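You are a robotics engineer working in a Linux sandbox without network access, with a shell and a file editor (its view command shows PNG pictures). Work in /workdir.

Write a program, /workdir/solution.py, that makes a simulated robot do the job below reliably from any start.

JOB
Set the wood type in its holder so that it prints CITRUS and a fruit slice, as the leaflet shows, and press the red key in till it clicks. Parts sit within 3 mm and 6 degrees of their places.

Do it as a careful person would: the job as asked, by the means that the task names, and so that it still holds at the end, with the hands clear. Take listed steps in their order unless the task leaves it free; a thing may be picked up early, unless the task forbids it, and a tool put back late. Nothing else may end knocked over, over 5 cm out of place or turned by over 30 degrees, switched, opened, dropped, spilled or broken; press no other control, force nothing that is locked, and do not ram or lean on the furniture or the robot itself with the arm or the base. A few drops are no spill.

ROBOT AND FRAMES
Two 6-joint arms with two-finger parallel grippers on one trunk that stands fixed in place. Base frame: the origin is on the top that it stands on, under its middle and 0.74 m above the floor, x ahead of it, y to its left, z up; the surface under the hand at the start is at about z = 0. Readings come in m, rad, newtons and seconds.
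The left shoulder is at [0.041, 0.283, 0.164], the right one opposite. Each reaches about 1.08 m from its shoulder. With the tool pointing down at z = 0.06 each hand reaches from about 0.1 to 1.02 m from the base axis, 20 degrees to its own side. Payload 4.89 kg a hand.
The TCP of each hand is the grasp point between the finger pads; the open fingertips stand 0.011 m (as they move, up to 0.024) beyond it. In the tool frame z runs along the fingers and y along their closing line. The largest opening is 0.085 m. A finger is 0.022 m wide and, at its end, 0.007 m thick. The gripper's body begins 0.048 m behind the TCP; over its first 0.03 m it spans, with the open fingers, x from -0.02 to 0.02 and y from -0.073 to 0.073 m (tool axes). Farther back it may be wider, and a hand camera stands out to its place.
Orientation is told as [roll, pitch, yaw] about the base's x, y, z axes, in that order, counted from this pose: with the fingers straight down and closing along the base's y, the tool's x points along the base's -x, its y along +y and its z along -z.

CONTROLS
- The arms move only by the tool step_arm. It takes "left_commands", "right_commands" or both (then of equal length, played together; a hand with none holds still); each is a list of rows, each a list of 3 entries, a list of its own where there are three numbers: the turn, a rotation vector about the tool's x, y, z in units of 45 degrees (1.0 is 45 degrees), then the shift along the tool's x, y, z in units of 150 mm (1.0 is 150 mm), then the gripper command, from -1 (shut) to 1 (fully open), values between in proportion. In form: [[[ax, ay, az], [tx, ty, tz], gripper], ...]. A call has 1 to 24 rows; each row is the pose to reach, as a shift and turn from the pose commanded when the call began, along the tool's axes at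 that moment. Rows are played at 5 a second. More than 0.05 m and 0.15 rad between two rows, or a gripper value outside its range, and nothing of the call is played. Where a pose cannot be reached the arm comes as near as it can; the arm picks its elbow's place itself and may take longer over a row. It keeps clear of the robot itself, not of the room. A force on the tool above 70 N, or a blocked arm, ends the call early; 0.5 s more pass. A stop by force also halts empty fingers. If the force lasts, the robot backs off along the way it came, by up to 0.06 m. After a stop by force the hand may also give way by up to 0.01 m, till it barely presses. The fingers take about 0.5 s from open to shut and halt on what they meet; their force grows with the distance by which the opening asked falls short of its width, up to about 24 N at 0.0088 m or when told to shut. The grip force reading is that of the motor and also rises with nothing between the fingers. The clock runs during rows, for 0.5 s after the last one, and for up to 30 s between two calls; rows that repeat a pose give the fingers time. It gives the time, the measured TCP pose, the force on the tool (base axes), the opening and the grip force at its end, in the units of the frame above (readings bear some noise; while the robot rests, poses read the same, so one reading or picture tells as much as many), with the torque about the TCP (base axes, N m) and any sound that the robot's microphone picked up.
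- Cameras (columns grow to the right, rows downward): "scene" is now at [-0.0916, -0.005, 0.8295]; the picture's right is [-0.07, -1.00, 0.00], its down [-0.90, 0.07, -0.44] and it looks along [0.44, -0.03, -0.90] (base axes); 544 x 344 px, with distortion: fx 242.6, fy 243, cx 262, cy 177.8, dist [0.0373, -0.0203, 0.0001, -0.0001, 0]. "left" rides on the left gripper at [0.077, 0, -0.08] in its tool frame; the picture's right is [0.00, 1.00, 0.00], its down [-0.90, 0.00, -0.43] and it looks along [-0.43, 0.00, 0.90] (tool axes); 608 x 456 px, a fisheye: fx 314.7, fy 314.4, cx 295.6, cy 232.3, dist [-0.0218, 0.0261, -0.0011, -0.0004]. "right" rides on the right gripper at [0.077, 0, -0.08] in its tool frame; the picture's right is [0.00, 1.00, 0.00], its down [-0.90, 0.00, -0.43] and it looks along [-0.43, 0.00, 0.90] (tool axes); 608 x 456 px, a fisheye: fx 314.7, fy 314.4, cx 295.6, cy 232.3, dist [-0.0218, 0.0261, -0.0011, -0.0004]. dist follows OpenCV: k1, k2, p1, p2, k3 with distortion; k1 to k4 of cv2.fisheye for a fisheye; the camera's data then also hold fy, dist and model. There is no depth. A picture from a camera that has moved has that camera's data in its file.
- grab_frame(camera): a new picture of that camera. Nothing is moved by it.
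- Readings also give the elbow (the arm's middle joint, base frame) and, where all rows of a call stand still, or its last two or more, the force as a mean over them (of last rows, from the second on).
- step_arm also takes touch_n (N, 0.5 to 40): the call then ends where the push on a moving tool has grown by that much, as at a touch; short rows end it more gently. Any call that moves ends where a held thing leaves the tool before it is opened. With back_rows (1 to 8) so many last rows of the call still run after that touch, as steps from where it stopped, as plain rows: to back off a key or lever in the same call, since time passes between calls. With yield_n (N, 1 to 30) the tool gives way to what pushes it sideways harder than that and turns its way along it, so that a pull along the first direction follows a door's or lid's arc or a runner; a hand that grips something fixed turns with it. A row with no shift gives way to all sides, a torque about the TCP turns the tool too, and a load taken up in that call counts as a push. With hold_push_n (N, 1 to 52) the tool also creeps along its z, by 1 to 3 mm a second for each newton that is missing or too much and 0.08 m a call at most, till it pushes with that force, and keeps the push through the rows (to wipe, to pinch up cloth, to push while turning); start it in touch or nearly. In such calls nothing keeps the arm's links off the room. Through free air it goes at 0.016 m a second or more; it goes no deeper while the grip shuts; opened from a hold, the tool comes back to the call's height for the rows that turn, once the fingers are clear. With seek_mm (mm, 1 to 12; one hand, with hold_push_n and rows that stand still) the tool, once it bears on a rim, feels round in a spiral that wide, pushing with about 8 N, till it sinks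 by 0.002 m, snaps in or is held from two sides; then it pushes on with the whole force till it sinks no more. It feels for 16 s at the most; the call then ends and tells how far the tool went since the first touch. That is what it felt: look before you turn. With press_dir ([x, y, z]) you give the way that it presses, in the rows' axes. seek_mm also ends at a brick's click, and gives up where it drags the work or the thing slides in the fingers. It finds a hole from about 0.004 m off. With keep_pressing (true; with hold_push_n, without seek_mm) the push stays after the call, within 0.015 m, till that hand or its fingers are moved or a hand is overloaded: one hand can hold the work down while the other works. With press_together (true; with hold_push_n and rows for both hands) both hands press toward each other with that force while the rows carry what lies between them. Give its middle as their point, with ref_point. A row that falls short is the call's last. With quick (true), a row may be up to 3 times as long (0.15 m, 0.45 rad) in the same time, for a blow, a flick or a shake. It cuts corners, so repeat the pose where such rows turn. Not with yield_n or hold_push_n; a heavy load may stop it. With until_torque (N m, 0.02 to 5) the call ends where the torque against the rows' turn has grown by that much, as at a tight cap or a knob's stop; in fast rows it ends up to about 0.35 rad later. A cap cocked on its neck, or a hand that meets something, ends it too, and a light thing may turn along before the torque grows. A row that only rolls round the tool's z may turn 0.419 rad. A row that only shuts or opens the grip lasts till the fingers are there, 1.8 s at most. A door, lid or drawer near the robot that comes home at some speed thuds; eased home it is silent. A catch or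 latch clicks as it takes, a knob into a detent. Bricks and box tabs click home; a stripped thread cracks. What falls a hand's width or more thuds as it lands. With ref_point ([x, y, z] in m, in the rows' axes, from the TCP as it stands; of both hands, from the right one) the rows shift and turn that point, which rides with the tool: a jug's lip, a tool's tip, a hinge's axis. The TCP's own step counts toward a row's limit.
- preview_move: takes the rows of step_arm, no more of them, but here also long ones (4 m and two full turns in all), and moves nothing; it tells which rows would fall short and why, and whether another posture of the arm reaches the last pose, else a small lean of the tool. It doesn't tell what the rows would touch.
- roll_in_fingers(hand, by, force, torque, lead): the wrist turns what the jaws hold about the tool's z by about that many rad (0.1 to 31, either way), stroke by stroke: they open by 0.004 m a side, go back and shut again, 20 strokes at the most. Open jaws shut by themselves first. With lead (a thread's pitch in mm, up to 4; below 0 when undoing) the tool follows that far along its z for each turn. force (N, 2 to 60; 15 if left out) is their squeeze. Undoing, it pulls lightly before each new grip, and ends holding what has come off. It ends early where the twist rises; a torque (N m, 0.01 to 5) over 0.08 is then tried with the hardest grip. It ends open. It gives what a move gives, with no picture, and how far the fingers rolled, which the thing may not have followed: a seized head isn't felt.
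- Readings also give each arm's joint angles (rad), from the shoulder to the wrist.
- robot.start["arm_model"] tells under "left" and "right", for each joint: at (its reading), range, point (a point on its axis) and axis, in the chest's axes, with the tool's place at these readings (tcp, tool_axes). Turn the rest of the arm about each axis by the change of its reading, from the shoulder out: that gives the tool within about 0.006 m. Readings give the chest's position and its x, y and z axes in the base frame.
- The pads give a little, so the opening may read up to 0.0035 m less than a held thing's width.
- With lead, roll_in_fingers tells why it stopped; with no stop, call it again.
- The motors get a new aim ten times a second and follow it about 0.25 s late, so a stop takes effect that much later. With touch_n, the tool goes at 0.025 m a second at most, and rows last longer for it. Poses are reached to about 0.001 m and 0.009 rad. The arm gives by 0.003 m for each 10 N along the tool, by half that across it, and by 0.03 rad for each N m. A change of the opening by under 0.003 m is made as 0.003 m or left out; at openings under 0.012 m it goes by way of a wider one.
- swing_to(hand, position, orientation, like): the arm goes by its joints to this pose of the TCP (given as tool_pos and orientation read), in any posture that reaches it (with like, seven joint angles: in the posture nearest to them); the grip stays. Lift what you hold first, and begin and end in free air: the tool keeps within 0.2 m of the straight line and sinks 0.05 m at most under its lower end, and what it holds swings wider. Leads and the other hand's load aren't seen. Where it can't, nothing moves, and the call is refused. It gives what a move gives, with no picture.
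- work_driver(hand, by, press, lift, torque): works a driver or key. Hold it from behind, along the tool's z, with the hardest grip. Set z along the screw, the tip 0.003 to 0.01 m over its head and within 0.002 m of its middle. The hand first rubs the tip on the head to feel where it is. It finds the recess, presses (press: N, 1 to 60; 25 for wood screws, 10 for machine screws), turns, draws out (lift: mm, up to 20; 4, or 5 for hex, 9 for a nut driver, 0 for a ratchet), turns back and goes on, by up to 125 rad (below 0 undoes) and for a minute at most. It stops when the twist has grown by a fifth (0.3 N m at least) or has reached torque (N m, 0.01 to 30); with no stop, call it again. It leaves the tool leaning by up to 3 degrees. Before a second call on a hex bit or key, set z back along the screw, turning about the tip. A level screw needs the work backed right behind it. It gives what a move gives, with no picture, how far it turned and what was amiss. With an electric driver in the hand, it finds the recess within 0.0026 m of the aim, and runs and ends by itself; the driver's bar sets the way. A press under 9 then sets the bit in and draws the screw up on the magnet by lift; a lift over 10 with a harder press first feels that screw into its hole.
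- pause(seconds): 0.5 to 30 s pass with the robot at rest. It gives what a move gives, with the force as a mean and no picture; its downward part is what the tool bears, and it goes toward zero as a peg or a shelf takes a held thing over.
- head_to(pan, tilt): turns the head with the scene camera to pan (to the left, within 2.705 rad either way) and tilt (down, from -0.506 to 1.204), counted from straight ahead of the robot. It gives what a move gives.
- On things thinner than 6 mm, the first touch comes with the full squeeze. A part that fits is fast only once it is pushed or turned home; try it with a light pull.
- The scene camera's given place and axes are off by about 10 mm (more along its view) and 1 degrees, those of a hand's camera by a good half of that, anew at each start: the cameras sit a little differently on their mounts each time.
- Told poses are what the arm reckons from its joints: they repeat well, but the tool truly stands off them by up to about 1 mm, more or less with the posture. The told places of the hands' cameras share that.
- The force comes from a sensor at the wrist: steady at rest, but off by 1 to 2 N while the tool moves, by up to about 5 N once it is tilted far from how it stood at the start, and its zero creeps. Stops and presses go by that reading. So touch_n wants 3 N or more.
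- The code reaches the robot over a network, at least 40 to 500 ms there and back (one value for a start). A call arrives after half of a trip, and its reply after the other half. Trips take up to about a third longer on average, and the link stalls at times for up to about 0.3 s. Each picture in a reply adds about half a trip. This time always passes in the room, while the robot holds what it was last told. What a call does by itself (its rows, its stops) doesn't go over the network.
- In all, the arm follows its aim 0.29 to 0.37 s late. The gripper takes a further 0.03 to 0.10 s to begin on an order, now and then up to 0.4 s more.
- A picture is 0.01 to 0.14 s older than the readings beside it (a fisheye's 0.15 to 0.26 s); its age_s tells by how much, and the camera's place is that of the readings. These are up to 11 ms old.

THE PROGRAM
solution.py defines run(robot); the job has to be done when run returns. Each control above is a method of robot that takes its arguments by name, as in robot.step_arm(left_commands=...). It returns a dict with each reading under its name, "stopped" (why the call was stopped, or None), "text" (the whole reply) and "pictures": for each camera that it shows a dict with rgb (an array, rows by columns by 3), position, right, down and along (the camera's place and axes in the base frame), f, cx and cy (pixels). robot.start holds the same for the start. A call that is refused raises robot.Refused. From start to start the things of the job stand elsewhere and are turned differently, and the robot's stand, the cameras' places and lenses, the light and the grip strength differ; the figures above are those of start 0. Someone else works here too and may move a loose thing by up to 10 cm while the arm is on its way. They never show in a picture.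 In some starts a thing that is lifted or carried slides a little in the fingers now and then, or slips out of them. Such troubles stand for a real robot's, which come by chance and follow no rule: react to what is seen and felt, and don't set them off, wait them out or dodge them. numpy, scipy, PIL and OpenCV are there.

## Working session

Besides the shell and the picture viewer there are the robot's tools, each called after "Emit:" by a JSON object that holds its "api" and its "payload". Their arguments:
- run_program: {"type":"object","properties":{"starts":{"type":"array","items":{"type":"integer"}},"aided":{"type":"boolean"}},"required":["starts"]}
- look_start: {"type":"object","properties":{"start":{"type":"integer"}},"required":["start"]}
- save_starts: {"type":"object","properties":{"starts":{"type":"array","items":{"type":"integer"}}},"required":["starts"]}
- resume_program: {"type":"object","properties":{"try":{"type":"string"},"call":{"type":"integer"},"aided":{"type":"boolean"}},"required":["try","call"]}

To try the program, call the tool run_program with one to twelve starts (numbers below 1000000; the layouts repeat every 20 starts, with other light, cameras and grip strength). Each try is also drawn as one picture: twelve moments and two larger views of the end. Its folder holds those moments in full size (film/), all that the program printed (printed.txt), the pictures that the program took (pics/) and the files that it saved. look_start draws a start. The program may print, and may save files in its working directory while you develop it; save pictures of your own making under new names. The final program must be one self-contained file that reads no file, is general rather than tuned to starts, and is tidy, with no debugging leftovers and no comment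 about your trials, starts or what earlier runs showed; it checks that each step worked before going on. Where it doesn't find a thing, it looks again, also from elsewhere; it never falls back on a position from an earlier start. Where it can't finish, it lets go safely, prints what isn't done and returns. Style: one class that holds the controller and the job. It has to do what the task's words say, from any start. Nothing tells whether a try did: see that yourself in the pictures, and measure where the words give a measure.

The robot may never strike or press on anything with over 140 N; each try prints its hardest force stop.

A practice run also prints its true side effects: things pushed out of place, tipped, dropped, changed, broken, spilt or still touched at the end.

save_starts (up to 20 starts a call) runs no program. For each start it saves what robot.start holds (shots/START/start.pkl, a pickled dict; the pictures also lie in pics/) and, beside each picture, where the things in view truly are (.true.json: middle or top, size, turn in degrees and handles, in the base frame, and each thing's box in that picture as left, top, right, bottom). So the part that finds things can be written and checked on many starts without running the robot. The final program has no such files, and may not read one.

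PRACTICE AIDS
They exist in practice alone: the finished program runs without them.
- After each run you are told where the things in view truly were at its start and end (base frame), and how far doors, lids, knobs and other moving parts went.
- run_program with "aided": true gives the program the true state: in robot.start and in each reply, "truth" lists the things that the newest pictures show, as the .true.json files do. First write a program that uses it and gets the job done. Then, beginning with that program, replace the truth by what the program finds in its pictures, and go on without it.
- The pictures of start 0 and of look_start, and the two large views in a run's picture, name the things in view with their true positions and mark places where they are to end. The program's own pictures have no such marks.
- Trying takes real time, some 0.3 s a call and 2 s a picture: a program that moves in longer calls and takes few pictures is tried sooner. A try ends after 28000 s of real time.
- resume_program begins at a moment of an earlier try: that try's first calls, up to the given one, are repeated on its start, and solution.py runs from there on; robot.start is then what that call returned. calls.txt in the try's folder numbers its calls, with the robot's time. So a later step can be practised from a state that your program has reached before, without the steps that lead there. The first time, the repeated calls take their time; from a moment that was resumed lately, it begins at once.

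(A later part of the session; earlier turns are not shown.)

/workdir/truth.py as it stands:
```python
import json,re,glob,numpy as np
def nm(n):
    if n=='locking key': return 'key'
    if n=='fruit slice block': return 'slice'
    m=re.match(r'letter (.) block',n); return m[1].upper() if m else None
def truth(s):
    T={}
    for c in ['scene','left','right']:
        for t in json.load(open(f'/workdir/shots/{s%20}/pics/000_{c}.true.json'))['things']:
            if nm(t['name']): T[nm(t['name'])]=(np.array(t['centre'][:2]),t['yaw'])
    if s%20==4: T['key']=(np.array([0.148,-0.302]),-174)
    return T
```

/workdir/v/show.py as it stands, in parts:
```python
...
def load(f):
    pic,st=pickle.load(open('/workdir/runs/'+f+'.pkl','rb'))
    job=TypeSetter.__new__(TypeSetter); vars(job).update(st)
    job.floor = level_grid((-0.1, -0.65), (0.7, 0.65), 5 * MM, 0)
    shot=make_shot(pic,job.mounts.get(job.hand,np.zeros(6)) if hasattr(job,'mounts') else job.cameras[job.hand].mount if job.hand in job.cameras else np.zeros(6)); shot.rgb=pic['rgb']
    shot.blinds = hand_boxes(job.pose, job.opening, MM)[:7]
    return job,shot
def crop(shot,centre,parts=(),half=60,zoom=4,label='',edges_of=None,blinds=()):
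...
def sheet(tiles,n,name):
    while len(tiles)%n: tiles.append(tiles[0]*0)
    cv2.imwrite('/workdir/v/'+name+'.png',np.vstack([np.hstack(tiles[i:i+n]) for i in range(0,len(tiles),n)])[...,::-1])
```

```bash
cd /workdir; cat ctl.py | tail -n +331; cat dev.py drop.py; cat v/show.py; cat lg.sh
```

```text
        known = self.bare | np.any([self.cells_under(thing) for thing in [self.holder] + self.loose], axis=0)
        inward = ndimage.distance_transform_edt(~known) * 5 * MM
        strange = (inward > 0) & (inward < 0.1) & (self.floor[..., 0] > 0.14)
        heights = np.minimum(2.75 * inward[strange], np.where(self.floor[strange][:, 0] > 0.36, 0.27, 0.03))
        others = [box_of(part) for part in self.loose if without is None or np.linalg.norm(part.p - without.p) > 15 * MM]
        return np.concatenate([self.floor[strange] + heights[:, None] * UP] + [tops(box) for box in self.fixtures(0) + others])

    @staticmethod
    def room(points, pose, opening):
        """By how much the hand keeps more than its due distance from the points."""
        points = points[np.linalg.norm(points[:, :2] - pose[:2], axis=1) < 0.14 + 0.25 * abs(pose[4])]
        return min(distance(points, box) - due * MM
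                   for box, due in zip(hand_boxes(pose, opening), (0.6, 0.6, 0.6, 0.6, 4, 4, 8, 8, 8, 10)))

    def slot(self, name):
        """A part's place in the holder, where the row starts at the right wall."""
        before = sum(WIDTH[other] + 0.12 for other in ROW[:ROW.index(name)])
        x = MOUTH[0] - (before + WIDTH[name] / 2) * MM
        return body(name, self.holder.R, self.holder.p + self.holder.R @ [x, 0, BED + SHAPES[name].half[2]])

    def grasps(self, part):
        """The ways to take a part: to set it, to tip it a quarter turn toward face up, or only to move it."""
        poses = twins(part)
        if part.name == 'key' and self.key_top is not None:
            poses = [twin for twin in poses if twin.R[:, 2] @ self.key_top > -0.5]
        for twin, k, sign in itertools.product(poses, range(3), (-1, 1)):
            if abs(twin.R[2, k]) > 0.2:
                continue
            _, middle, half = box_of(twin)
            width, yaw = 2 * half[k], heading(sign * twin.R[:, k]) - np.pi / 2
            ahead = turn(yaw * UP)[:, 0]
            depth = rest_height(twin.name, twin.R)
            foot = np.r_[middle[:2], twin.p[2] - depth]
            overhang = max(0, 13 * MM - np.abs(ahead @ twin.R) @ half)
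            ways = []
            if twin.R[2, 2] > 0.9 and k == 1:
                ways.append(('set', 0, foot + GRIP_HEIGHT * UP - overhang * twin.R[:, 0], 0))
            if k < 2 and (twin.R[:, 2] @ ahead < -0.9 or twin.R[2, 2] < -0.9):
                depths = depth, rest_height(twin.name, turn(np.pi / 2 * np.cross(UP, ahead)) @ twin.R)
                need = 2.5 * MM + 11 * MM * np.abs(np.sin([TIP_FROM, TIP_TO])) - depths
                ways.append(('tip', 1, twin.p + need[0] * UP - need[1] * ahead, TIP_FROM))
            for pitch, shift in ((0, 0), (0, 1), (0, -1), (0.3, 0), (-0.3, 0), (0.6, 0)) if twin is poses[0] else ():
                height = max(depth - 3 * MM, 3 * MM + 11 * MM * abs(np.sin(pitch)), GRIP_HEIGHT * (foot[2] > BED - 2 * MM))
                ways.append(('move', 2 + 2 * abs(pitch) + 0.3 * abs(shift), foot + height * UP + shift * overhang * ahead, pitch))
            for use, cost, tips, pitch in ways:
                yield Record(use=use, cost=cost, part=twin, width=width,
                             pose=self.unwound(grasp_pose(tips, yaw, pitch, width)))

    def stray_grasps(self, part):
        """The ways to lift a part that lies anyhow: across any of its sides, with the hand leaning as they do."""
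        R, middle, half = box_of(part)
        for k, sign, pitch, shift, lift in itertools.product(range(3), (-1, 1), (0, 0.35, -0.35), (0, -5, 5, -9, 9),
                                                             (-4, 0, 3, 6)):
            roll, yaw = np.arcsin(sign * R[2, k]), heading(sign * R[:, k]) - np.pi / 2
            frame = turn(yaw * UP) @ turn([roll, 0, 0])
            tips = middle + frame @ [shift * MM, 0, lift * MM]
            low = tips[2] - 11 * MM * abs(np.sin(pitch)) - (half[k] + 14 * MM) * abs(np.sin(roll))
            if abs(roll) < 0.7 and low > 2 * MM and np.abs(frame[:, 2] @ R) @ half > (lift + 2) * MM:
                yield Record(use='move', cost=2 * abs(roll) + abs(pitch) + 0.08 * abs(shift) + 0.12 * lift, part=part,
                             width=2 * half[k], pose=self.unwound(grasp_pose(tips, yaw, pitch, 2 * half[k], roll)))

    def next_turn(self, use, part, pose):
        """How a part that the hand holds at pose is best laid down, so that it is easy to take again."""
        side, flat = SIDE[self.hand], levelled(part.R)
        yaw = -side * np.pi / 2
        R = turn((yaw - pose[5]) * UP) @ flat
        if use == 'tip':
            R = turn(np.pi / 2 * np.array([side, 0, 0])) @ R
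        elif part.stray:
            return R
        elif abs(flat[2, 2]) < 0.9:
            R = turn((-yaw - heading(flat[:, 2])) * UP) @ flat
        elif flat[2, 2] > 0 and abs(pose[4]) > 0.1:
            R = turn(wrap(yaw * np.sign(pose[4]) - pose[5]) * UP) @ flat
        return R

    def free_spot(self, part, pose, R, points):
        """A free place on the table, within reach, for a part that the hand holds at pose and lays down turned to R."""
        places = level_grid((0.14, -0.2), (0.4, 0.201), 0.02, rest_height(part.name, R)).reshape(-1, 3)
        tried = 0
        for place in places[np.argsort(np.linalg.norm(places[:, :2] - [0.32, 0], axis=1))]:
            if tried == 8 or np.linalg.norm(points[:, :2] - place[:2], axis=1).min() < 0.038:
                continue
            goal = body(part.name, R, place)
            poses = [carried(pose, part, goal)]
            if R[2, 2] < 0.9:
                poses += [grasp_pose(place, -SIDE[self.hand] * np.pi / 2, pitch, 0.03) for pitch in (TIP_FROM, TIP_TO)]
            if min(self.room(points, other, 0.044) for other in poses) > 3 * MM:
                tried += 1
                if self.reaches(pose, poses[0]):
                    return goal
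        return None

    def plan(self, part):
        """The best grasp that this hand has room and reach for, with the part's next place."""
        points, grasps = self.obstacles(part), []
        for grasp in self.stray_grasps(part) if part.stray else self.grasps(part):
            if any((np.abs(grasp.pose - pose)[[0, 1, 4, 5]] < [0.02, 0.02, 0.1, 0.3]).all() for pose in self.blind_poses):
                grasp.cost += 5
            for spare in (14, 10, 7, 4.5) if self.room(points, grasp.pose, grasp.width) > 0 else ():
                grasp.opening = grasp.width + spare * MM
                room = self.room(points, grasp.pose, grasp.opening)
                if room > 0:
                    grasp.cost += 0.05 * abs(grasp.pose[5] - self.aim[5]) + (12 / spare) ** 2 / 3 - 50 * min(room, 0.005)
                    grasps.append(grasp)
                    break
        for grasp in sorted(grasps, key=lambda grasp: grasp.cost):
            if grasp.use == 'set':
                grasp.goal = self.slot(part.name)
                if self.reaches(grasp.pose, carried(grasp.pose, grasp.part, grasp.goal)):
                    return grasp
            elif self.reaches(grasp.pose):
                R = self.next_turn(grasp.use, grasp.part, grasp.pose)
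                grasp.goal = self.free_spot(grasp.part, grasp.pose, R, points)
                if grasp.goal:
                    return grasp
        return None

    # ------------------------------------------------------------ handling

    def approach(self, name):
        """Hovers over a part where it was seen a moment ago, and gives the grasp to take it with."""
        changed = False
        for _ in range(10):
            part = self.locate(name)
            grasp = self.plan(part)
            if grasp:
                self.openings[self.hand] = grasp.opening
                self.travel(backed(grasp.pose, TRAVEL_Z + 12 * MM * part.stray - grasp.pose[2]))
                self.forget(part)
                if part.stray:
                    return grasp
                seen = [other for other in self.note(self.look(), 0.15) if other.name == name]
                if not seen:
                    self.blind_poses.append(grasp.pose)
                for twin in (twin for other in seen for twin in twins(other)):
                    if np.linalg.norm(twin.p - grasp.part.p) < 5 * MM and np.trace(twin.R.T @ grasp.part.R) > 2.99:
                        grasp.pose, grasp.part = self.unwound(carried(grasp.pose, grasp.part, twin)), twin
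                        return grasp
            elif np.linalg.norm(self.aim[:2] - self.holder.p[:2]) > 0.01:
                self.travel(self.over_holder(0, TRAVEL_Z))
            elif not changed:
                self.change_hands()
                changed = True
            else:
                break
        raise Stuck(f'neither hand can get at the {name}')

    def pick_up(self, grasp):
        pads = hand_boxes(grasp.pose, grasp.opening)[:2]
        low = min(p[2] - np.abs(R[2]) @ half for R, p, half in pads)
        above = backed(grasp.pose, tops(box_of(grasp.part))[:, 2].max() + 5 * MM - low)
        if self.move(above, step=0.02, rest=1) and self.move(grasp.pose, step=0.005, rest=1, touch_n=5):
            self.grip(0)
            if -4.5 * MM < self.opening - grasp.width < 1.5 * MM or grasp.part.stray and self.opening > 10 * MM:
                self.forget(grasp.part)
                self.bare |= self.cells_under(grasp.part)
                self.hold(grasp.part)
                self.held.p[1] = 0
                self.rise()
                return self.holds()
            self.grip(max(grasp.opening, self.opening + 5 * MM))
        self.move(above, step=0.01, rest=0)
        self.rise()
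        return False

    def let_go(self, opening):
        self.grip(opening)
        self.held = None
        self.rise()

    def above(self, goal):
        """The hand's pose that has the held part at goal, without leaning the fingers sideways."""
        pose = self.unwound(carried(self.pose, self.in_hand(), goal))
        pose[3] = 0
        return pose

    def carry(self, goal):
        """Brings the held part over goal. Tells whether it got there."""
        hover = self.above(goal)
        for _ in range(2):
            if self.holds() and self.travel(np.r_[hover[:2], TRAVEL_Z, hover[3:]]):
                return self.holds()
        return False

    def put_down(self, goal):
        for _ in range(3):
            if not self.carry(goal):
                return
            self.note(self.look(), 0.15)
            points = self.obstacles()
            if np.linalg.norm(points[:, :2] - goal.p[:2], axis=1).min() > 0.03:
                break
            goal = self.free_spot(self.in_hand(), self.aim, goal.R, points) or goal
        if self.move(self.above(nudged(goal, 12 * MM * UP)), step=0.02, rest=0):
            self.move(self.above(nudged(goal, -4 * MM * UP)), step=0.002, touch_n=3)
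        if self.holds():
            goal.merit = 0
            self.loose.append(goal)
            if goal.name == 'key' and self.key_top is not None:
                self.key_top = goal.R[:, 2]
            self.let_go(self.opening + 14 * MM)

    def set_aside(self):
        """Lays the held part on the table, to take it afresh."""
        self.rise()
        if self.holds():
            part = self.in_hand()
            R = self.next_turn('move', part, self.aim * [1, 1, 1, 0, 0, 1])
            goal = self.free_spot(part, self.aim, R, self.obstacles())
            if goal is None:
                raise Stuck(f'there is no free place for the {part.name}')
            self.put_down(goal)

    def insert(self, name):
        """Lowers the held part into the holder a little to the left of its place, and slides it up to the row."""
        slot, along = self.slot(name), np.r_[self.holder.R[:, 0], 0, 0, 0]

        def height():
            return self.in_hand().p[2] - slot.p[2] if self.holds() else np.nan

        def lower(force):
            self.move(raised(self.aim, -max(height(), 0) - 3 * MM), step=0.002, touch_n=force)

        for gap in (1.1, 2.4) if name == 'key' else (5, 9):
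            entry = nudged(slot, -gap * MM * along[:3])
            if not self.carry(entry):
                return False
            if self.move(self.above(nudged(entry, 26 * MM * UP)), step=0.01, rest=1):
                self.move(self.above(entry), step=0.0025, rest=1, touch_n=8)
            if not height() > 17 * MM:
                break
        if 8 * MM < height() < 17 * MM:
            self.move(self.aim, rest=1, hold_push_n=8, seek_mm=3)
        if name != 'key' and height() < 8 * MM:
            self.move(self.aim + (gap + 6) * MM * along, step=0.0015, touch_n=5)
            if height() < 8 * MM:
                lower(4)
        elif height() < 1.5 * MM and not self.clicked:
            # The key catches only beside the left wall, and only right side up.
            self.move(self.aim - 4 * MM * along, step=0.001, touch_n=4)
            self.move(raised(self.aim, 8.5 * MM), step=0.003)
            if self.holds():
                lower(6)
            if height() < 1.5 * MM and not self.clicked:
                self.hold(body(name, self.in_hand().R @ turn([0, np.pi, 0]), self.in_hand().p))
                self.key_top = -UP
                return False
        if not height() < 8 * MM:
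            return False
        self.let_go(0.04)
        return True

    def press_key(self):
        """Presses the key with the shut fingers, harder each time, until it has clicked and is fully home."""
        self.grip(0)
        tips = self.slot('key').p + 10 * MM * UP - 4.5 * MM * self.holder.R[:, 0]
        pose = grasp_pose(tips, self.aim[5], 0, 0)
        self.move(raised(pose, 14 * MM), step=0.02, rest=1)
        self.move(raised(pose, -2 * MM), step=0.002, touch_n=4)
        for force in (14, 26, 38, 52):
            self.move(self.aim, rest=8, hold_push_n=force)
            if self.clicked:
                self.move(self.aim, rest=8, hold_push_n=force)
                break
        self.rise()

    def seated(self, name):
        """Presses the key home, or looks whether a block sits at its place."""
        if name == 'key':
            self.press_key()
            return self.clicked
        return self.is_set(self.look(), name) or self.is_set(self.look_from(self.over_holder(0, 0.1)), name)

    def set_part(self, name):
        for _ in range(16):
            grasp = self.approach(name)
            self.clicked = False
            if not self.pick_up(grasp):
                continue
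            if grasp.use != 'set':
                self.put_down(grasp.goal)
            elif not self.insert(name):
                self.set_aside()
            elif self.seated(name):
                self.placed.append(name)
                return
            else:
                self.lose(name)
        raise Stuck(f'the {name} could not be set')

    def work(self):
        for self.hand in ('left', 'right'):
            self.swing([0])
        self.hand = 'left'
        self.park()
        self.hand = 'right'
        self.find_holder()
        self.survey(self.stops(FIRST_SURVEY))
        for name in ROW:
            self.set_part(name)
        shot = self.look_from(self.over_holder(0, 0.1))
        amiss = [name for name in ROW[:-1] if not self.is_set(shot, name)]
        if amiss:
            raise Stuck(f'not seen in place: {", ".join(amiss)}')

    def finish(self):
        """Lays down what is still held, and takes the hand away."""
        if self.held:
            self.set_aside()
        self.move(np.r_[self.aim[:2], max(self.aim[2], 0.22), self.aim[3:]])


def run(robot):
    job = TypeSetter(robot)
    try:
        job.work()
    except (Stuck, robot.Refused) as trouble:
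        print(f'Not done: {trouble}. Still to set: {", ".join(ROW[len(job.placed):]) or "nothing"}.')
    job.finish()


# ================= practice logging only
import sys, pickle, time, traceback, warnings
warnings.simplefilter('ignore')
LOG = open('log.txt', 'w')
def log(*a): print(*a, file=LOG, flush=True)
def r1(v, k=1000, n=1): return np.round(np.array(v) * k, n).tolist()
def desc(x):
    if isinstance(x, Record) and hasattr(x, 'use'):
        return '%s %s pose %s %s open %.0f' % (x.use, desc(x.part), r1(x.pose[:3]), r1(x.pose[3:], 57.3, 0), x.opening * 1000)
    if isinstance(x, Record) and hasattr(x, 'name'):
        return '%s@%s/%s' % (x.name, r1(x.p), r1(Rotation.from_matrix(x.R).as_euler('xyz'), 57.3)) + ''.join(' %s%.2f' % (k[:2], getattr(x, k)) for k in ('score', 'support') if hasattr(x, k))
    if isinstance(x, Record): return 'shot'
    if isinstance(x, np.ndarray): return str(r1(x[:3]) + r1(x[3:], 57.3, 0))
    if isinstance(x, list): return '[' + '; '.join(map(desc, x)) + ']'
    return str(x)
class Spy:
    def __init__(s, robot): s.r = robot; s.start = robot.start; s.Refused = robot.Refused; s.n = 0; s.pics = 0
    def __getattr__(s, k):
        def call(**kw):
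            out = getattr(s.r, k)(**kw); s.n += 1
            if k == 'step_arm':
                h = 'left' if 'left_commands' in kw else 'right'
                opt = {a: b for a, b in kw.items() if 'commands' not in a}
                extra = [(a, b) for a, b in out.items() if not a.startswith(('left_', 'right_', 'chest', 'head p', 'clock', 'stopped', 'text', 'pictures', 'truth', 'right joints', 'left joints'))]
                log('      #%d t%.1f %s n%d %s %s o%.1f F%s T%s' % (s.n, out['clock'], h[0], len(kw[h + '_commands']), r1(out[h + '_tool_pos']), r1(out[h + '_orientation'], 57.3), out[h + '_opening'] * 1000, r1(out[h + '_wrist_force'], 1), r1(out[h + '_wrist_torque'], 1, 2)), opt or '', (out['stopped'] or '').replace('the force on the tool changed by as much as was asked', 'TOUCH').split('; the com')[0][:150], extra or '')
            if k == 'preview_move' and 'every row is in' not in out['text']: log('      preview:', out['text'][:160].replace('\n', ' | '))
            if k == 'grab_frame': s.pic = out['pictures'][kw['camera']]; s.pics += 1
            return out
        return call
def trace(name, after=None):
    f = getattr(TypeSetter, name)
    def g(self, *a, **k):
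        t = time.process_time()
        if not after: log('>', name, *map(desc, a))
        out = f(self, *a, **k)
        log('<', name, desc(out), after(self) if after else '', 'cpu%.1f' % (time.process_time() - t))
        return out
    setattr(TypeSetter, name, g)
def saved(self):
    state = {k: v for k, v in vars(self).items() if k not in ('robot', 'floor')}
    state['reply'] = {k: v for k, v in self.reply.items() if k != 'pictures'}
    state['cameras'] = {h: Record(mount=c.mount, holder=c.holder, views=[(p, s.number) for p, s in c.views]) for h, c in self.cameras.items()}
    pickle.dump((self.robot.pic, state), open('s%03d.pkl' % self.robot.n, 'wb'))
    return 's%03d' % self.robot.n
_look = TypeSetter.look
def look(self):
    shot = _look(self); shot.number = self.robot.n; return shot
TypeSetter.look = look
trace('look', saved)
trace('note', lambda s: '')
trace('find_holder', lambda s: desc(s.holder) + str(r1(s.cameras[s.hand].mount)))
trace('plan', lambda s: '')
for n in ('set_part', 'pick_up', 'put_down', 'insert', 'press_key', 'change_hands', 'set_aside', 'is_set', 'search_holder', 'lose'): trace(n)
_align = align
def align(shots, place, spread, edges_of, reaches, blinds=()):
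    out = _align(shots, place, spread, edges_of, reaches, blinds)
    if sys._getframe(1).f_code.co_name == 'is_set' or (sys._getframe(1).f_code.co_name == 'fit' and len(reaches) == 2): log('    align', r1(out[1]), round(out[2], 2))
    return out
_fit_stray = fit_stray
def fit_stray(*a):
    out = _fit_stray(*a); log('    stray', desc(out)); return out
_run = run
def run(robot):
    spy = Spy(robot)
    try: _run(spy)
    except Exception: log(traceback.format_exc()); print(traceback.format_exc()[-300:])
    log('END')
def resumed(robot, path):
    job = TypeSetter.__new__(TypeSetter)
    vars(job).update(pickle.load(open(path, 'rb'))[1])
    job.robot = Spy(robot); job.floor = level_grid((-0.1, -0.65), (0.7, 0.65), 5 * MM, 0)
    for c in job.cameras.values():
        views = []
        for p, n in c.views:
            shot = make_shot(pickle.load(open(path.rsplit('/', 1)[0] + '/s%03d.pkl' % n, 'rb'))[0], c.mount); shot.number = n; views.append((p, shot))
        c.views = views
    return job

import os
def run(robot):
    rng = np.random.default_rng(int.from_bytes(os.urandom(4), 'little'))
    _insert = TypeSetter.insert; done = {}
    def insert(self, name):
        if done.get(name, 0) < DROPS.get(name, 0):
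            done[name] = done.get(name, 0) + 1
            x = self.slot(name).p + self.holder.R @ [rng.uniform(-0.035, 0.03), rng.normal() * 0.016, 0]
            pose = np.r_[x[:2], TRAVEL_Z, 0, 0, self.aim[5] + rng.uniform(-0.8, 0.8)]
            if self.travel(pose):
                log('DROP', r1((x - self.holder.p) @ self.holder.R, 1000, 0)[:2])
                self.openings[self.hand] = 0.05
                self.move(self.aim + np.r_[rng.normal(size=2) * 0.012, 0, 0, 0, rng.normal() * 0.15], step=0.01)
                self.lose(name)
                return False
        return _insert(self, name)
    TypeSetter.insert = insert
    spy = Spy(robot)
    try: _run(spy)
    except Exception: log(traceback.format_exc()); print(traceback.format_exc()[-300:])
import pickle,sys,numpy as np,cv2
sys.path.insert(0,'/workdir')
import main
from main import *
def load(f):
    pic,st=pickle.load(open('/workdir/runs/'+f+'.pkl','rb'))
    job=TypeSetter.__new__(TypeSetter); vars(job).update(st)
    job.floor = level_grid((-0.1, -0.65), (0.7, 0.65), 5 * MM, 0)
    shot=make_shot(pic,job.mounts.get(job.hand,np.zeros(6)) if hasattr(job,'mounts') else job.cameras[job.hand].mount if job.hand in job.cameras else np.zeros(6)); shot.rgb=pic['rgb']
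    shot.blinds = hand_boxes(job.pose, job.opening, MM)[:7]
    return job,shot
def crop(shot,centre,parts=(),half=60,zoom=4,label='',edges_of=None,blinds=()):
    c=project(shot,np.array(centre)); x0,y0=int(c[0])-half,int(c[1])-half
    pad=cv2.copyMakeBorder(np.asarray(shot.rgb,np.uint8),400,400,400,400,cv2.BORDER_CONSTANT)
    t=cv2.resize(pad[y0+400:y0+400+2*half,x0+400:x0+400+2*half],None,fx=zoom,fy=zoom,interpolation=cv2.INTER_CUBIC)
    for part in parts:
        for ch,pts,_,_ in (edges_of or part_edges)(part,shot):
            w=pts@part.R.T+part.p
            if not len(w): continue
            w=w[in_sight(shot,w,blinds)]
            for p in project(shot,w):
                cv2.circle(t,(int((p[0]-x0+0.5)*zoom),int((p[1]-y0+0.5)*zoom)),1,{'light':(0,255,0),'warm':(0,128,255),'lit':(255,0,255),'red':(0,255,255)}[ch],-1)
    cv2.putText(t,label,(5,20),0,0.6,(255,255,255),2)
    return t
def sheet(tiles,n,name):
    while len(tiles)%n: tiles.append(tiles[0]*0)
    cv2.imwrite('/workdir/v/'+name+'.png',np.vstack([np.hstack(tiles[i:i+n]) for i in range(0,len(tiles),n)])[...,::-1])
# usage: lg.sh run from_pattern nlines [width]   (brief: only touches, stops, grips of interest)
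grep -A100000 -m1 -- "$2" runs/$1/log.txt | grep -v "preview:\|^< put_down\|^< set_aside\|^< note \[\]\|^< plan [stm]" | awk -v all=$ALL '!/^      #/ || all || /TOUCH|stopped|heard|seek/' | head -$3 | sed -E 's/^ +//; s/ T\[[^]]*\]//; s/stopped in row [0-9]+ \((right|left) hand\)://; s/ cpu[0-9.]+//; s/, /,/g; s/ t[0-9.]+ / /; s/\{.touch_n.: ([0-9]+)\}/t\1/' | cut -c1-${4:-150}
```

```bash
cd /workdir; grep -n "^[<>]\|DROP\|stray" runs/023_start38/log.txt | grep -v "< look\|< note \[\]" | tail -60 | cut -c1-220
```

```text
23:< note [E@[263.1, -268.1, 10.0]/[0.0, 0.0, -93.8] sc0.96 su1.00; U@[330.9, -175.6, 10.0]/[0.0, 0.0, 41.2] sc0.96 su0.99; T@[380.0, -233.8, 10.0]/[0.0, 0.0, -138.3] sc0.97 su0.98; I@[438.0, -95.3, 10.0]/[0.0, 0.0, 26.4
26:< note [U@[331.1, -175.8, 10.0]/[0.0, 0.0, 40.6] sc0.94 su0.95; I@[438.0, -96.1, 10.0]/[0.0, 0.0, 26.9] sc0.94 su0.92]  cpu0.3
29:< note [O@[316.4, 225.6, 10.0]/[0.0, 0.0, 88.4] sc0.98 su1.00]  cpu0.3
32:< note [C@[122.0, 197.2, 10.0]/[0.0, 0.0, 93.2] sc0.98 su0.98; slice@[174.3, 16.0, 10.0]/[0.0, 0.0, 17.5] sc0.95 su0.97; R@[180.7, 136.4, 10.0]/[0.0, 0.0, 60.5] sc0.97 su0.99; O@[317.4, 225.1, 10.0]/[0.0, 0.0, 87.4] s
35:< note [C@[122.1, 198.3, 10.0]/[0.0, 0.0, 92.8] sc0.94 su0.98; slice@[174.2, 16.9, 10.0]/[0.0, 0.0, 18.4] sc0.95 su1.00; R@[180.5, 137.4, 10.0]/[0.0, 0.0, 61.3] sc0.94 su0.97; S@[200.0, -49.0, 10.0]/[0.0, 0.0, 111.2] 
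38:< note [slice@[174.3, 18.1, 10.0]/[0.0, 0.0, 17.8] sc0.90 su0.98; key@[202.2, -299.4, 8.0]/[-87.4, 90.0, 0.0] sc0.99 su0.99; S@[200.0, -47.9, 10.0]/[0.0, 0.0, 111.4] sc0.91 su0.96; E@[263.7, -268.5, 10.0]/[0.0, 0.0, -
40:> set_part C
41:< plan set C@[122.0, 197.2, 10.0]/[0.0, 0.0, 93.2] pose [122.1, 194.7, 35.1] [0.0, 0.0, -87.0] open 44  cpu0.1
44:< note [C@[122.5, 197.6, 10.0]/[0.0, 0.0, 93.3] sc0.96 su0.85]  cpu0.1
45:> pick_up set C@[122.5, 197.6, 10.0]/[0.0, 0.0, 93.3] pose [122.6, 195.1, 35.1] [0.0, 0.0, -87.0] open 44
50:< pick_up True  cpu0.0
52:DROP [54.0, -5.0]
54:> lose C
55:< lose None  cpu0.0
56:> set_aside
57:< set_aside None  cpu0.0
58:> search_holder C
72:    stray C@[282.7, -85.9, 32.7]/[-92.1, -39.9, 58.5] sc0.88
73:< search_holder None  cpu5.2
74:< plan move C@[282.7, -85.9, 32.7]/[-92.1, -39.9, 58.5] sc0.88 pose [280.9, -84.7, 56.4] [2.0, 0.0, -123.0] open 37  cpu1.0
76:> pick_up move C@[282.7, -85.9, 32.7]/[-92.1, -39.9, 58.5] sc0.88 pose [280.9, -84.7, 56.4] [2.0, 0.0, -123.0] open 37
81:< pick_up True  cpu0.0
82:> put_down C@[360.0, 20.0, 15.0]/[-90.0, -0.0, -89.4]
92:< put_down None  cpu0.2
93:< plan move C@[360.0, 20.0, 15.0]/[-90.0, -0.0, -89.4] pose [361.5, 20.0, 35.7] [0.0, 0.0, 91.0] open 37  cpu0.3
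96:< note [C@[361.7, 5.6, 15.0]/[90.0, 0.0, -89.5] sc0.98 su1.00]  cpu0.3
97:< plan tip C@[361.7, 5.6, 15.0]/[90.0, 0.0, -89.5] pose [346.6, 5.4, 28.3] [0.0, -35.0, 1.0] open 35  cpu0.3
101:> search_holder C
115:    stray C@[329.3, -172.0, 17.3]/[172.0, -0.4, 43.3] sc-0.00
116:< search_holder None  cpu3.9
119:< note [U@[330.7, -175.9, 10.0]/[0.0, 0.0, 40.7] sc0.94 su0.95; C@[361.3, 5.7, 15.0]/[90.0, 0.0, -91.8] sc0.98 su0.98; I@[437.8, -96.2, 10.0]/[0.0, 0.0, 26.6] sc0.95 su0.90]  cpu0.7
121:< plan move C@[361.3, 5.7, 15.0]/[90.0, 0.0, -91.8] pose [359.8, 5.7, 35.8] [0.0, 0.0, -2.0] open 35  cpu0.2
124:< note [C@[361.1, 6.0, 15.0]/[90.0, 0.0, -89.7] sc0.97 su0.95]  cpu0.2
125:> pick_up move C@[361.1, 6.0, 15.0]/[90.0, 0.0, -89.7] pose [359.6, 6.0, 35.8] [0.0, 0.0, 0.0] open 35
130:< pick_up True  cpu0.0
131:> put_down C@[360.0, 20.0, 15.0]/[90.0, 0.0, 0.0]
140:< put_down None  cpu0.3
141:< plan tip C@[360.0, 20.0, 15.0]/[90.0, 0.0, 0.0] pose [360.0, 4.9, 28.3] [-0.0, -35.0, 90.0] open 35  cpu0.3
145:> search_holder C
159:    stray C@[330.0, -172.4, 13.9]/[-17.6, -6.0, 45.2] sc-0.00
160:< search_holder None  cpu3.7
163:< note [U@[330.6, -175.8, 10.0]/[0.0, 0.0, 40.8] sc0.94 su0.97; C@[359.2, 21.1, 15.0]/[90.0, 0.0, -0.4] sc0.98 su0.88; I@[437.8, -96.1, 10.0]/[0.0, 0.0, 27.0] sc0.95 su0.89]  cpu0.6
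165:< plan move C@[359.2, 21.1, 15.0]/[90.0, 0.0, -0.4] pose [359.2, 19.6, 35.7] [0.0, 0.0, -0.0] open 37  cpu0.2
168:< note [C@[359.5, 20.5, 15.0]/[90.0, 0.0, 90.1] sc0.97 su0.83]  cpu0.2
169:< plan move C@[359.5, 20.5, 15.0]/[90.0, 0.0, 90.1] pose [361.0, 20.5, 35.8] [0.0, 0.0, 0.0] open 35  cpu0.2
172:< note [C@[359.1, 20.6, 15.0]/[90.0, 0.0, -0.4] sc0.97 su0.85]  cpu0.2
173:< plan move C@[359.1, 20.6, 15.0]/[90.0, 0.0, -0.4] pose [359.1, 19.1, 35.7] [0.0, 0.0, -0.0] open 37  cpu0.2
176:< note [C@[359.3, 20.5, 15.0]/[90.0, 0.0, 90.1] sc0.97 su0.83]  cpu0.2
177:< plan move C@[359.3, 20.5, 15.0]/[90.0, 0.0, 90.1] pose [360.8, 20.5, 35.8] [0.0, 0.0, 0.0] open 35  cpu0.2
180:< note [C@[359.0, 20.7, 15.0]/[90.0, 0.0, -0.1] sc0.97 su0.88]  cpu0.2
181:< plan move C@[359.0, 20.7, 15.0]/[90.0, 0.0, -0.1] pose [359.0, 19.2, 35.7] [0.0, 0.0, -0.0] open 37  cpu0.2
184:< note [C@[359.2, 20.5, 15.0]/[90.0, 0.0, -180.0] sc0.97 su0.83]  cpu0.2
185:< plan tip C@[359.2, 20.5, 15.0]/[90.0, 0.0, -180.0] pose [359.2, 35.6, 28.3] [0.0, -35.0, -90.0] open 35  cpu0.3
188:< note [C@[359.5, 20.7, 15.0]/[90.0, 0.0, -0.6] sc0.98 su0.91]  cpu0.2
189:< plan move C@[359.5, 20.7, 15.0]/[90.0, 0.0, -0.6] pose [359.5, 19.2, 35.8] [0.0, 0.0, -91.0] open 35  cpu0.2
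192:< note [C@[359.5, 20.8, 15.0]/[-90.0, 0.0, 179.6] sc0.98 su0.93]  cpu0.3
193:< plan move C@[359.5, 20.8, 15.0]/[-90.0, 0.0, 179.6] pose [359.5, 19.3, 35.8] [0.0, 0.0, -90.0] open 35  cpu0.2
196:< note [C@[359.6, 20.8, 15.0]/[90.0, 0.0, -0.0] sc0.98 su0.89]  cpu0.3
197:< plan move C@[359.6, 20.8, 15.0]/[90.0, 0.0, -0.0] pose [359.6, 19.3, 35.8] [0.0, 0.0, -90.0] open 35  cpu0.2
200:< note [C@[359.4, 20.7, 15.0]/[-90.0, 0.0, 179.8] sc0.99 su0.89]  cpu0.3
```

```bash
cd /workdir; ls runs/023_start38/*.pkl | tail -32 | xargs -n1 basename | tr '\n' ' '; sed -n 93,200p runs/023_start38/log.txt | grep "< look\|< note" | cut -c1-150 | head -50
```

```text
s055.pkl s057.pkl s060.pkl s070.pkl s079.pkl s083.pkl s085.pkl s087.pkl s089.pkl s091.pkl s093.pkl s096.pkl s099.pkl s104.pkl s110.pkl s119.pkl s121.pkl s123.pkl s125.pkl s127.pkl s129.pkl s132.pkl s135.pkl s140.pkl s144.pkl s148.pkl s152.pkl s156.pkl s160.pkl s164.pkl s168.pkl s172.pkl < look shot s079 cpu0.0
< note [C@[361.7, 5.6, 15.0]/[90.0, 0.0, -89.5] sc0.98 su1.00]  cpu0.3
< look shot s083 cpu0.0
< note []  cpu0.2
< look shot s085 cpu0.0
< look shot s087 cpu0.0
< look shot s089 cpu0.0
< look shot s091 cpu0.0
< look shot s093 cpu0.0
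< look shot s096 cpu0.0
< look shot s099 cpu0.0
< note [U@[330.7, -175.9, 10.0]/[0.0, 0.0, 40.7] sc0.94 su0.95; C@[361.3, 5.7, 15.0]/[90.0, 0.0, -91.8] sc0.98 su0.98; I@[437.8, -96.2, 10.0]/[0.0, 0.
< look shot s104 cpu0.0
< note [C@[361.1, 6.0, 15.0]/[90.0, 0.0, -89.7] sc0.97 su0.95]  cpu0.2
< look shot s110 cpu0.0
< note []  cpu0.2
< look shot s119 cpu0.0
< note []  cpu0.3
< look shot s121 cpu0.0
< look shot s123 cpu0.0
< look shot s125 cpu0.0
< look shot s127 cpu0.0
< look shot s129 cpu0.0
< look shot s132 cpu0.0
< look shot s135 cpu0.0
< note [U@[330.6, -175.8, 10.0]/[0.0, 0.0, 40.8] sc0.94 su0.97; C@[359.2, 21.1, 15.0]/[90.0, 0.0, -0.4] sc0.98 su0.88; I@[437.8, -96.1, 10.0]/[0.0, 0.
< look shot s140 cpu0.0
< note [C@[359.5, 20.5, 15.0]/[90.0, 0.0, 90.1] sc0.97 su0.83]  cpu0.2
< look shot s144 cpu0.0
< note [C@[359.1, 20.6, 15.0]/[90.0, 0.0, -0.4] sc0.97 su0.85]  cpu0.2
< look shot s148 cpu0.0
< note [C@[359.3, 20.5, 15.0]/[90.0, 0.0, 90.1] sc0.97 su0.83]  cpu0.2
< look shot s152 cpu0.0
< note [C@[359.0, 20.7, 15.0]/[90.0, 0.0, -0.1] sc0.97 su0.88]  cpu0.2
< look shot s156 cpu0.0
< note [C@[359.2, 20.5, 15.0]/[90.0, 0.0, -180.0] sc0.97 su0.83]  cpu0.2
< look shot s160 cpu0.0
< note [C@[359.5, 20.7, 15.0]/[90.0, 0.0, -0.6] sc0.98 su0.91]  cpu0.2
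< look shot s164 cpu0.0
< note [C@[359.5, 20.8, 15.0]/[-90.0, 0.0, 179.6] sc0.98 su0.93]  cpu0.3
< look shot s168 cpu0.0
< note [C@[359.6, 20.8, 15.0]/[90.0, 0.0, -0.0] sc0.98 su0.89]  cpu0.3
< look shot s172 cpu0.0
< note [C@[359.4, 20.7, 15.0]/[-90.0, 0.0, 179.8] sc0.99 su0.89]  cpu0.3
```

```bash
cd /workdir/v; cat > a1.py <<'E'
from show import *
tiles=[]
for n,c in (('079',(0.3617,0.0056,0.015)),('083',(0.3617,0.0056,0.015)),('099',(0.3617,0.0056,0.015)),('104',(0.3617,0.0056,0.015)),('119',(0.3595,0.0205,0.015)),('135',(0.3595,0.0205,0.015)),('140',(0.3595,0.0205,0.015)),('156',(0.3595,0.0205,0.015)),('164',(0.3595,0.0205,0.015))):
    job,shot=load('023_start38/s'+n)
    tiles.append(crop(shot,c,label=n,half=55,zoom=3))
sheet(tiles,3,'a')
E
python3 a1.py
```

```text
(no output)
```

View /workdir/v/a.png

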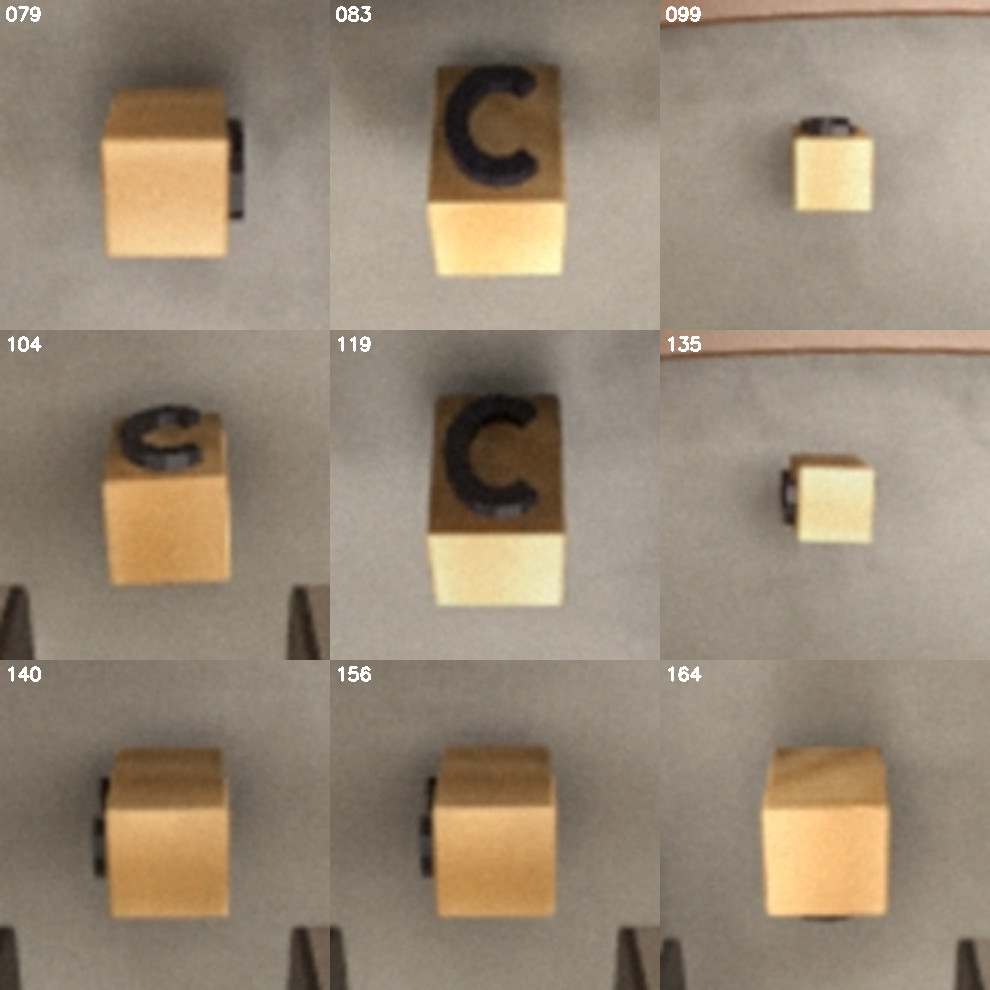

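```bash
cd /workdir; for s in 29 32; do echo == $s; grep "^[<>]\|DROP\|stray" runs/023_start$s/log.txt | grep -v "< put_down\|< set_aside\|< lose\|< search_h" | awk '/DROP/{n++} n>=1' | awk -v s=$s '/set_part I/{f=1} f' | grep -v "< note \[\]" | awk '/< look/{l=$4; next} {print l, $0}' | cut -c1-190 | head -34; done; cat t3.py t4.py | head -70
```

```text
== 29
 > set_part I
 < plan set I@[121.6, 62.3, 10.0]/[0.0, 0.0, 79.8] pose [120.4, 55.9, 35.1] [0.0, 0.0, 80.0] open 44  cpu0.2
s102 < note [I@[122.3, 62.6, 10.0]/[0.0, 0.0, 79.7] sc0.93 su0.91]  cpu0.1
s102 > pick_up set I@[122.3, 62.6, 10.0]/[0.0, 0.0, 79.7] pose [121.1, 56.2, 35.1] [0.0, 0.0, 80.0] open 44
s102 < pick_up True  cpu0.0
s102 DROP [60.0, 15.0]
s102 > lose I
s102 > set_aside
s102 > search_holder I
s121     stray I@[222.8, 10.3, 16.2]/[113.2, -4.7, -84.4] sc0.43
s121 < plan None  cpu0.5
s121 > change_hands
s142 < find_holder None holder@[213.3, 78.5, 0.0]/[0.0, 0.0, -83.2] su0.98[-4.7, 7.6, 12.8, -3.2, 14.8, 10.1] cpu1.8
s142 < change_hands None  cpu1.9
s142 < plan None  cpu0.6
== 32
from vis import *
from truth import truth
import pickle,sys,time
LET=[n for n in WIDTH if n!='key']
def toolpose(pic):
    al=unit(np.array([-.43,0,.903])); C=np.c_[[0,1,0],np.cross(al,[0,1,0]),al]
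    R=np.array([pic['right'],pic['down'],pic['along']]).T@C.T
    return np.r_[pic['position']-R@[.077,0,-.08],Rotation.from_matrix(R@DOWN).as_euler('xyz')]
def load(f,mount,o=SPAN):
    pic=pickle.load(open(f,'rb'))[0]; sh=make_shot(pic,mount); sh.blinds=hand_boxes(toolpose(pic),o,2*MM)[:7]; return sh
if __name__=='__main__':
  rows=[]
  for s in map(int,sys.argv[1:]):
   T=truth(s)
   for h in ('right','left'):
    shots=[load('runs/008_start%d/s_%s%d.pkl'%(s,h,k),np.zeros(6)) for k in range(6)]
    hs=[spot_holder(sh) for sh in shots]
    print(s,h,[None if x is None else (np.round(x.p*1000).astype(int).tolist(),round(float(x.support),2)) for x in hs])
    good=sorted([k for k in range(6) if hs[k] is not None],key=lambda k:-hs[k].support)
    H=hs[good[0]]; H.p[2]=0
    mount,H=calibrate([shots[k] for k in good],H)
    for k,sh in enumerate(shots):
        bl=holder_boxes(H,1.5*MM)
        for c,red in seeds(sh,bl,0.2):
            near=min(T,key=lambda n:np.linalg.norm(T[n][0]-c[:2])); d=np.linalg.norm(T[near][0]-c[:2])
            fits=recognise(sh,bl,c,['key'] if red else LET)
            f=fits[0] if fits else None
            e=None
            if f and d<0.025:
                fold=FOLD.get(near,1); e=np.degrees(wrap((heading(f.R[:,1])-np.pi/2-np.radians(T[near][1]))*fold)/fold)
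            rows.append((s,h,k,near if d<0.025 else None,c,[(f.name,f.score,f.support,f.R[2,2]) for f in fits],e))
  pickle.dump(rows,open('v/rows.pkl','wb'))
import pickle,numpy as np,collections
rows=pickle.load(open('v/rows.pkl','rb'))
ok=collections.defaultdict(list); seen=collections.defaultdict(set)
for s,h,k,n,c,fits,e in rows:
    fs=' '.join('%s %.2f/%.2f'%f[:3]+('' if f[3]>.9 else 'L') for f in fits[:3])
    if n and fits and fits[0][0]==n and abs(e)<8 and (n!='key' or fits[0][3]<.5):
        ok[n].append(fits[0][1:3]); 
        if fits[0][1]>0.86 and fits[0][2]>0.65: seen[s,h].add(n)
    elif fits and (fits[0][1]>0.84 and fits[0][2]>0.5): print(s,h,k,n,np.round(c[:2],2),fs,e)
for n in ok: print(n,len(ok[n]),np.percentile(ok[n],[0,5,50],axis=0).round(2).T.tolist())
for k in seen: print(k,set(ok)-seen[k],end='; ')
```

```bash
cd /workdir; grep "^[<>]\|DROP\|stray" runs/023_start32/log.txt | grep -v "< put_down\|< set_aside\|< lose\|< search_h"  | grep -v "< note" | awk '/< look/{l=$4; next} {print l, $0}' | cut -c1-170 | tail -32; grep -B8 -A3 "held thing left" runs/023_start32/log.txt | cut -c1-170
cd v; cat > a1.py <<'E'
from show import *
tiles=[]
import glob
for n,c in (('023_start29/s110',(0.289,0.109,0.015)),('023_start29/s114',(0.289,0.109,0.015)),('023_start29/s121',(0.26,0.07,0.015))):
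    try: job,shot=load(n)
    except Exception as e: print(e); continue
    tiles.append(cv2.resize(np.asarray(shot.rgb,np.uint8),(500,375)))
print(sorted(glob.glob('/workdir/runs/023_start29/s1*'))[:12])
sheet(tiles,3,'a')
E
python3 a1.py
```

```text
s064 < plan set C@[207.0, 313.4, 10.0]/[0.0, 0.0, -21.2] pose [204.7, 314.3, 35.1] [0.0, 0.0, -21.0] open 44  cpu0.1
s068 > pick_up set C@[206.7, 313.3, 10.0]/[0.0, 0.0, -21.4] pose [204.4, 314.2, 35.1] [0.0, 0.0, -21.0] open 44
s068 < pick_up True  cpu0.0
s068 > insert C
s068 < insert True  cpu0.1
s082 > is_set shot C
s082 < is_set True  cpu0.0
s082 < set_part None  cpu4.7
s082 > set_part I
s082 < plan set I@[145.1, 31.6, 10.0]/[0.0, 0.0, 22.3] pose [139.1, 29.1, 35.1] [0.0, 0.0, 22.0] open 44  cpu0.2
s085 > pick_up set I@[145.3, 31.7, 10.0]/[0.0, 0.0, 22.0] pose [139.3, 29.3, 35.1] [0.0, 0.0, 22.0] open 44
s085 < pick_up True  cpu0.0
s085 DROP [60.0, 6.0]
s085 > lose I
s085 > set_aside
s085 > search_holder I
s104     stray I@[225.3, 29.9, 29.5]/[-18.8, 66.8, -19.6] sc0.92
s104 < plan move I@[225.3, 29.9, 29.5]/[-18.8, 66.8, -19.6] sc0.92 pose [226.8, 33.6, 59.4] [-7.0, 0.0, -2.0] open 44  cpu1.7
s104 > pick_up move I@[225.3, 29.9, 29.5]/[-18.8, 66.8, -19.6] sc0.92 pose [226.8, 33.6, 59.4] [-7.0, 0.0, -2.0] open 44
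s104 < pick_up False  cpu0.0
s104 > search_holder I
s126     stray I@[227.5, 24.6, 28.0]/[127.0, 76.1, -54.2] sc0.90
s126 < plan move I@[227.5, 24.6, 28.0]/[127.0, 76.1, -54.2] sc0.90 pose [221.7, 15.6, 57.2] [8.0, 0.0, -90.0] open 37  cpu1.5
s126 > pick_up move I@[227.5, 24.6, 28.0]/[127.0, 76.1, -54.2] sc0.90 pose [221.7, 15.6, 57.2] [8.0, 0.0, -90.0] open 37
s126 < pick_up False  cpu0.0
s126 > search_holder I
s148     stray I@[230.2, 26.2, 28.1]/[59.9, 83.9, -121.9] sc0.94
s148 < plan None  cpu0.6
s148 > change_hands
s169 < find_holder None holder@[229.7, 57.0, 0.0]/[0.0, 0.0, -91.6] su0.98[-1.0, 2.3, -2.5, 1.7, -3.0, 3.1] cpu1.9
s169 < change_hands None  cpu2.0
s169 < plan None  cpu0.5
< look shot s042 cpu0.0
< note [C@[216.0, 285.7, 10.0]/[0.0, 0.0, -11.6] sc0.97 su0.97]  cpu0.2
> pick_up set C@[216.0, 285.7, 10.0]/[0.0, 0.0, -11.6] pose [213.6, 286.2, 35.1] [0.0, 0.0, -12.0] open 44
      #43 t72.0 r n3 [213.7, 286.4, 50.3] [0.1, 0.2, -11.3] o43.6 F[-0.5, 0.2, 0.2] T[-0.04, -0.07, 0.02]   
      #44 t73.6 r n4 [214.0, 286.6, 35.2] [0.2, -0.3, -11.7] o43.6 F[-0.8, 0.5, 0.3] T[-0.08, -0.12, 0.02] {'touch_n': 5}  
      #45 t75.1 r n3 [214.0, 286.4, 35.6] [0.2, -0.3, -11.7] o30.1 F[-0.2, 0.7, 2.2] T[-0.07, -0.05, 0.02]   
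      #46 t77.0 r n6 [213.7, 285.9, 88.3] [0.2, -0.3, -11.7] o30.1 F[0.0, 0.0, -0.1] T[-0.01, -0.02, 0.0]   
< pick_up True  cpu0.0
      #47 t78.1 r n11 [223.0, 216.6, 89.0] [0.2, -0.2, -3.1] o0.0 F[-0.3, 0.6, 0.0] T[-0.11, -0.04, 0.0]  stopped in row 3 (right hand): the held thing left the tool 
> insert C
      #48 t79.5 r n3 [223.2, 216.6, 89.1] [0.1, -0.2, -3.1] o0.0 F[-0.7, 0.7, 0.0] T[-0.11, -0.1, 0.01]   
> lose C
['/workdir/runs/023_start29/s102.pkl', '/workdir/runs/023_start29/s110.pkl', '/workdir/runs/023_start29/s112.pkl', '/workdir/runs/023_start29/s114.pkl', '/workdir/runs/023_start29/s116.pkl', '/workdir/runs/023_start29/s118.pkl', '/workdir/runs/023_start29/s121.pkl', '/workdir/runs/023_start29/s129.pkl', '/workdir/runs/023_start29/s131.pkl', '/workdir/runs/023_start29/s133.pkl', '/workdir/runs/023_start29/s135.pkl', '/workdir/runs/023_start29/s137.pkl']
```

```bash
cd /workdir/v; cat > a1.py <<'E'
from show import *
tiles=[]
for n,c in (('023_start29/s110',(0.2228,0.0103,0.016)),('023_start29/s114',(0.2228,0.0103,0.016)),('023_start29/s118',(0.2228,0.0103,0.016)),('023_start32/s104',(0.2253,0.03,0.03)),('023_start32/s126',(0.2253,0.03,0.03)),('023_start32/s148',(0.2253,0.03,0.03))):
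    job,shot=load(n)
    tiles.append(crop(shot,c,label=n,half=110,zoom=1.5))
sheet(tiles,3,'a')
E
python3 a1.py; cd ..; sed -n '/s104/,/s148/p' runs/023_start32/log.txt | grep -A7 "> pick_up" | cut -c1-170
```

```text
> pick_up move I@[225.3, 29.9, 29.5]/[-18.8, 66.8, -19.6] sc0.92 pose [226.8, 33.6, 59.4] [-7.0, 0.0, -2.0] open 44
      #108 t189.8 r n3 [227.2, 34.7, 73.4] [-7.4, 0.0, -2.1] o43.6 F[-0.3, 0.4, -0.2] T[-0.07, -0.03, 0.02]   
      #109 t191.4 r n4 [227.5, 33.7, 59.4] [-7.4, 0.0, -2.1] o43.6 F[-0.5, 0.6, 1.0] T[-0.07, -0.06, 0.03] {'touch_n': 5}  
      #110 t192.9 r n3 [227.5, 33.7, 59.5] [-7.4, 0.0, -2.1] o0.0 F[-0.5, 0.6, 1.2] T[-0.06, -0.08, 0.02]   
      #111 t194.4 r n3 [227.5, 33.7, 59.4] [-7.4, 0.0, -2.1] o43.9 F[-0.5, 0.4, 0.9] T[-0.05, -0.07, 0.03]   
      #112 t195.5 r n2 [226.7, 35.7, 73.0] [-7.4, 0.0, -2.1] o43.9 F[0.3, 0.7, -0.2] T[-0.11, 0.03, 0.0]   
      #113 t197.1 r n4 [226.2, 35.8, 88.3] [-7.4, 0.0, -2.1] o43.9 F[-0.7, 0.8, -0.2] T[-0.11, -0.1, 0.01]   
< pick_up False  cpu0.0
--
> pick_up move I@[227.5, 24.6, 28.0]/[127.0, 76.1, -54.2] sc0.90 pose [221.7, 15.6, 57.2] [8.0, 0.0, -90.0] open 37
      #130 t228.1 r n3 [219.5, 15.6, 70.0] [8.3, 0.0, -90.4] o37.3 F[-1.2, 0.2, 0.2] T[-0.04, -0.16, 0.02]   
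      #131 t229.7 r n4 [221.6, 15.2, 57.2] [8.3, 0.0, -90.4] o37.3 F[0.3, -0.1, 0.4] T[0.0, 0.06, 0.02] {'touch_n': 5}  
      #132 t231.2 r n3 [221.4, 15.3, 57.9] [8.3, 0.0, -90.4] o0.0 F[-1.5, 0.2, 2.9] T[0.01, -0.09, 0.0]   
      #133 t232.7 r n3 [221.6, 15.4, 57.0] [8.3, 0.1, -90.4] o36.7 F[0.4, 0.6, 0.6] T[-0.1, 0.07, -0.01]   
      #134 t233.8 r n2 [219.7, 15.6, 69.3] [8.3, 0.1, -90.4] o36.7 F[-0.7, 0.5, 0.8] T[-0.09, -0.07, -0.02]   
      #135 t235.3 r n4 [219.7, 15.2, 87.9] [8.3, 0.1, -90.4] o36.7 F[-0.5, 0.0, -0.4] T[0.0, -0.08, -0.01]   
< pick_up False  cpu0.0
```

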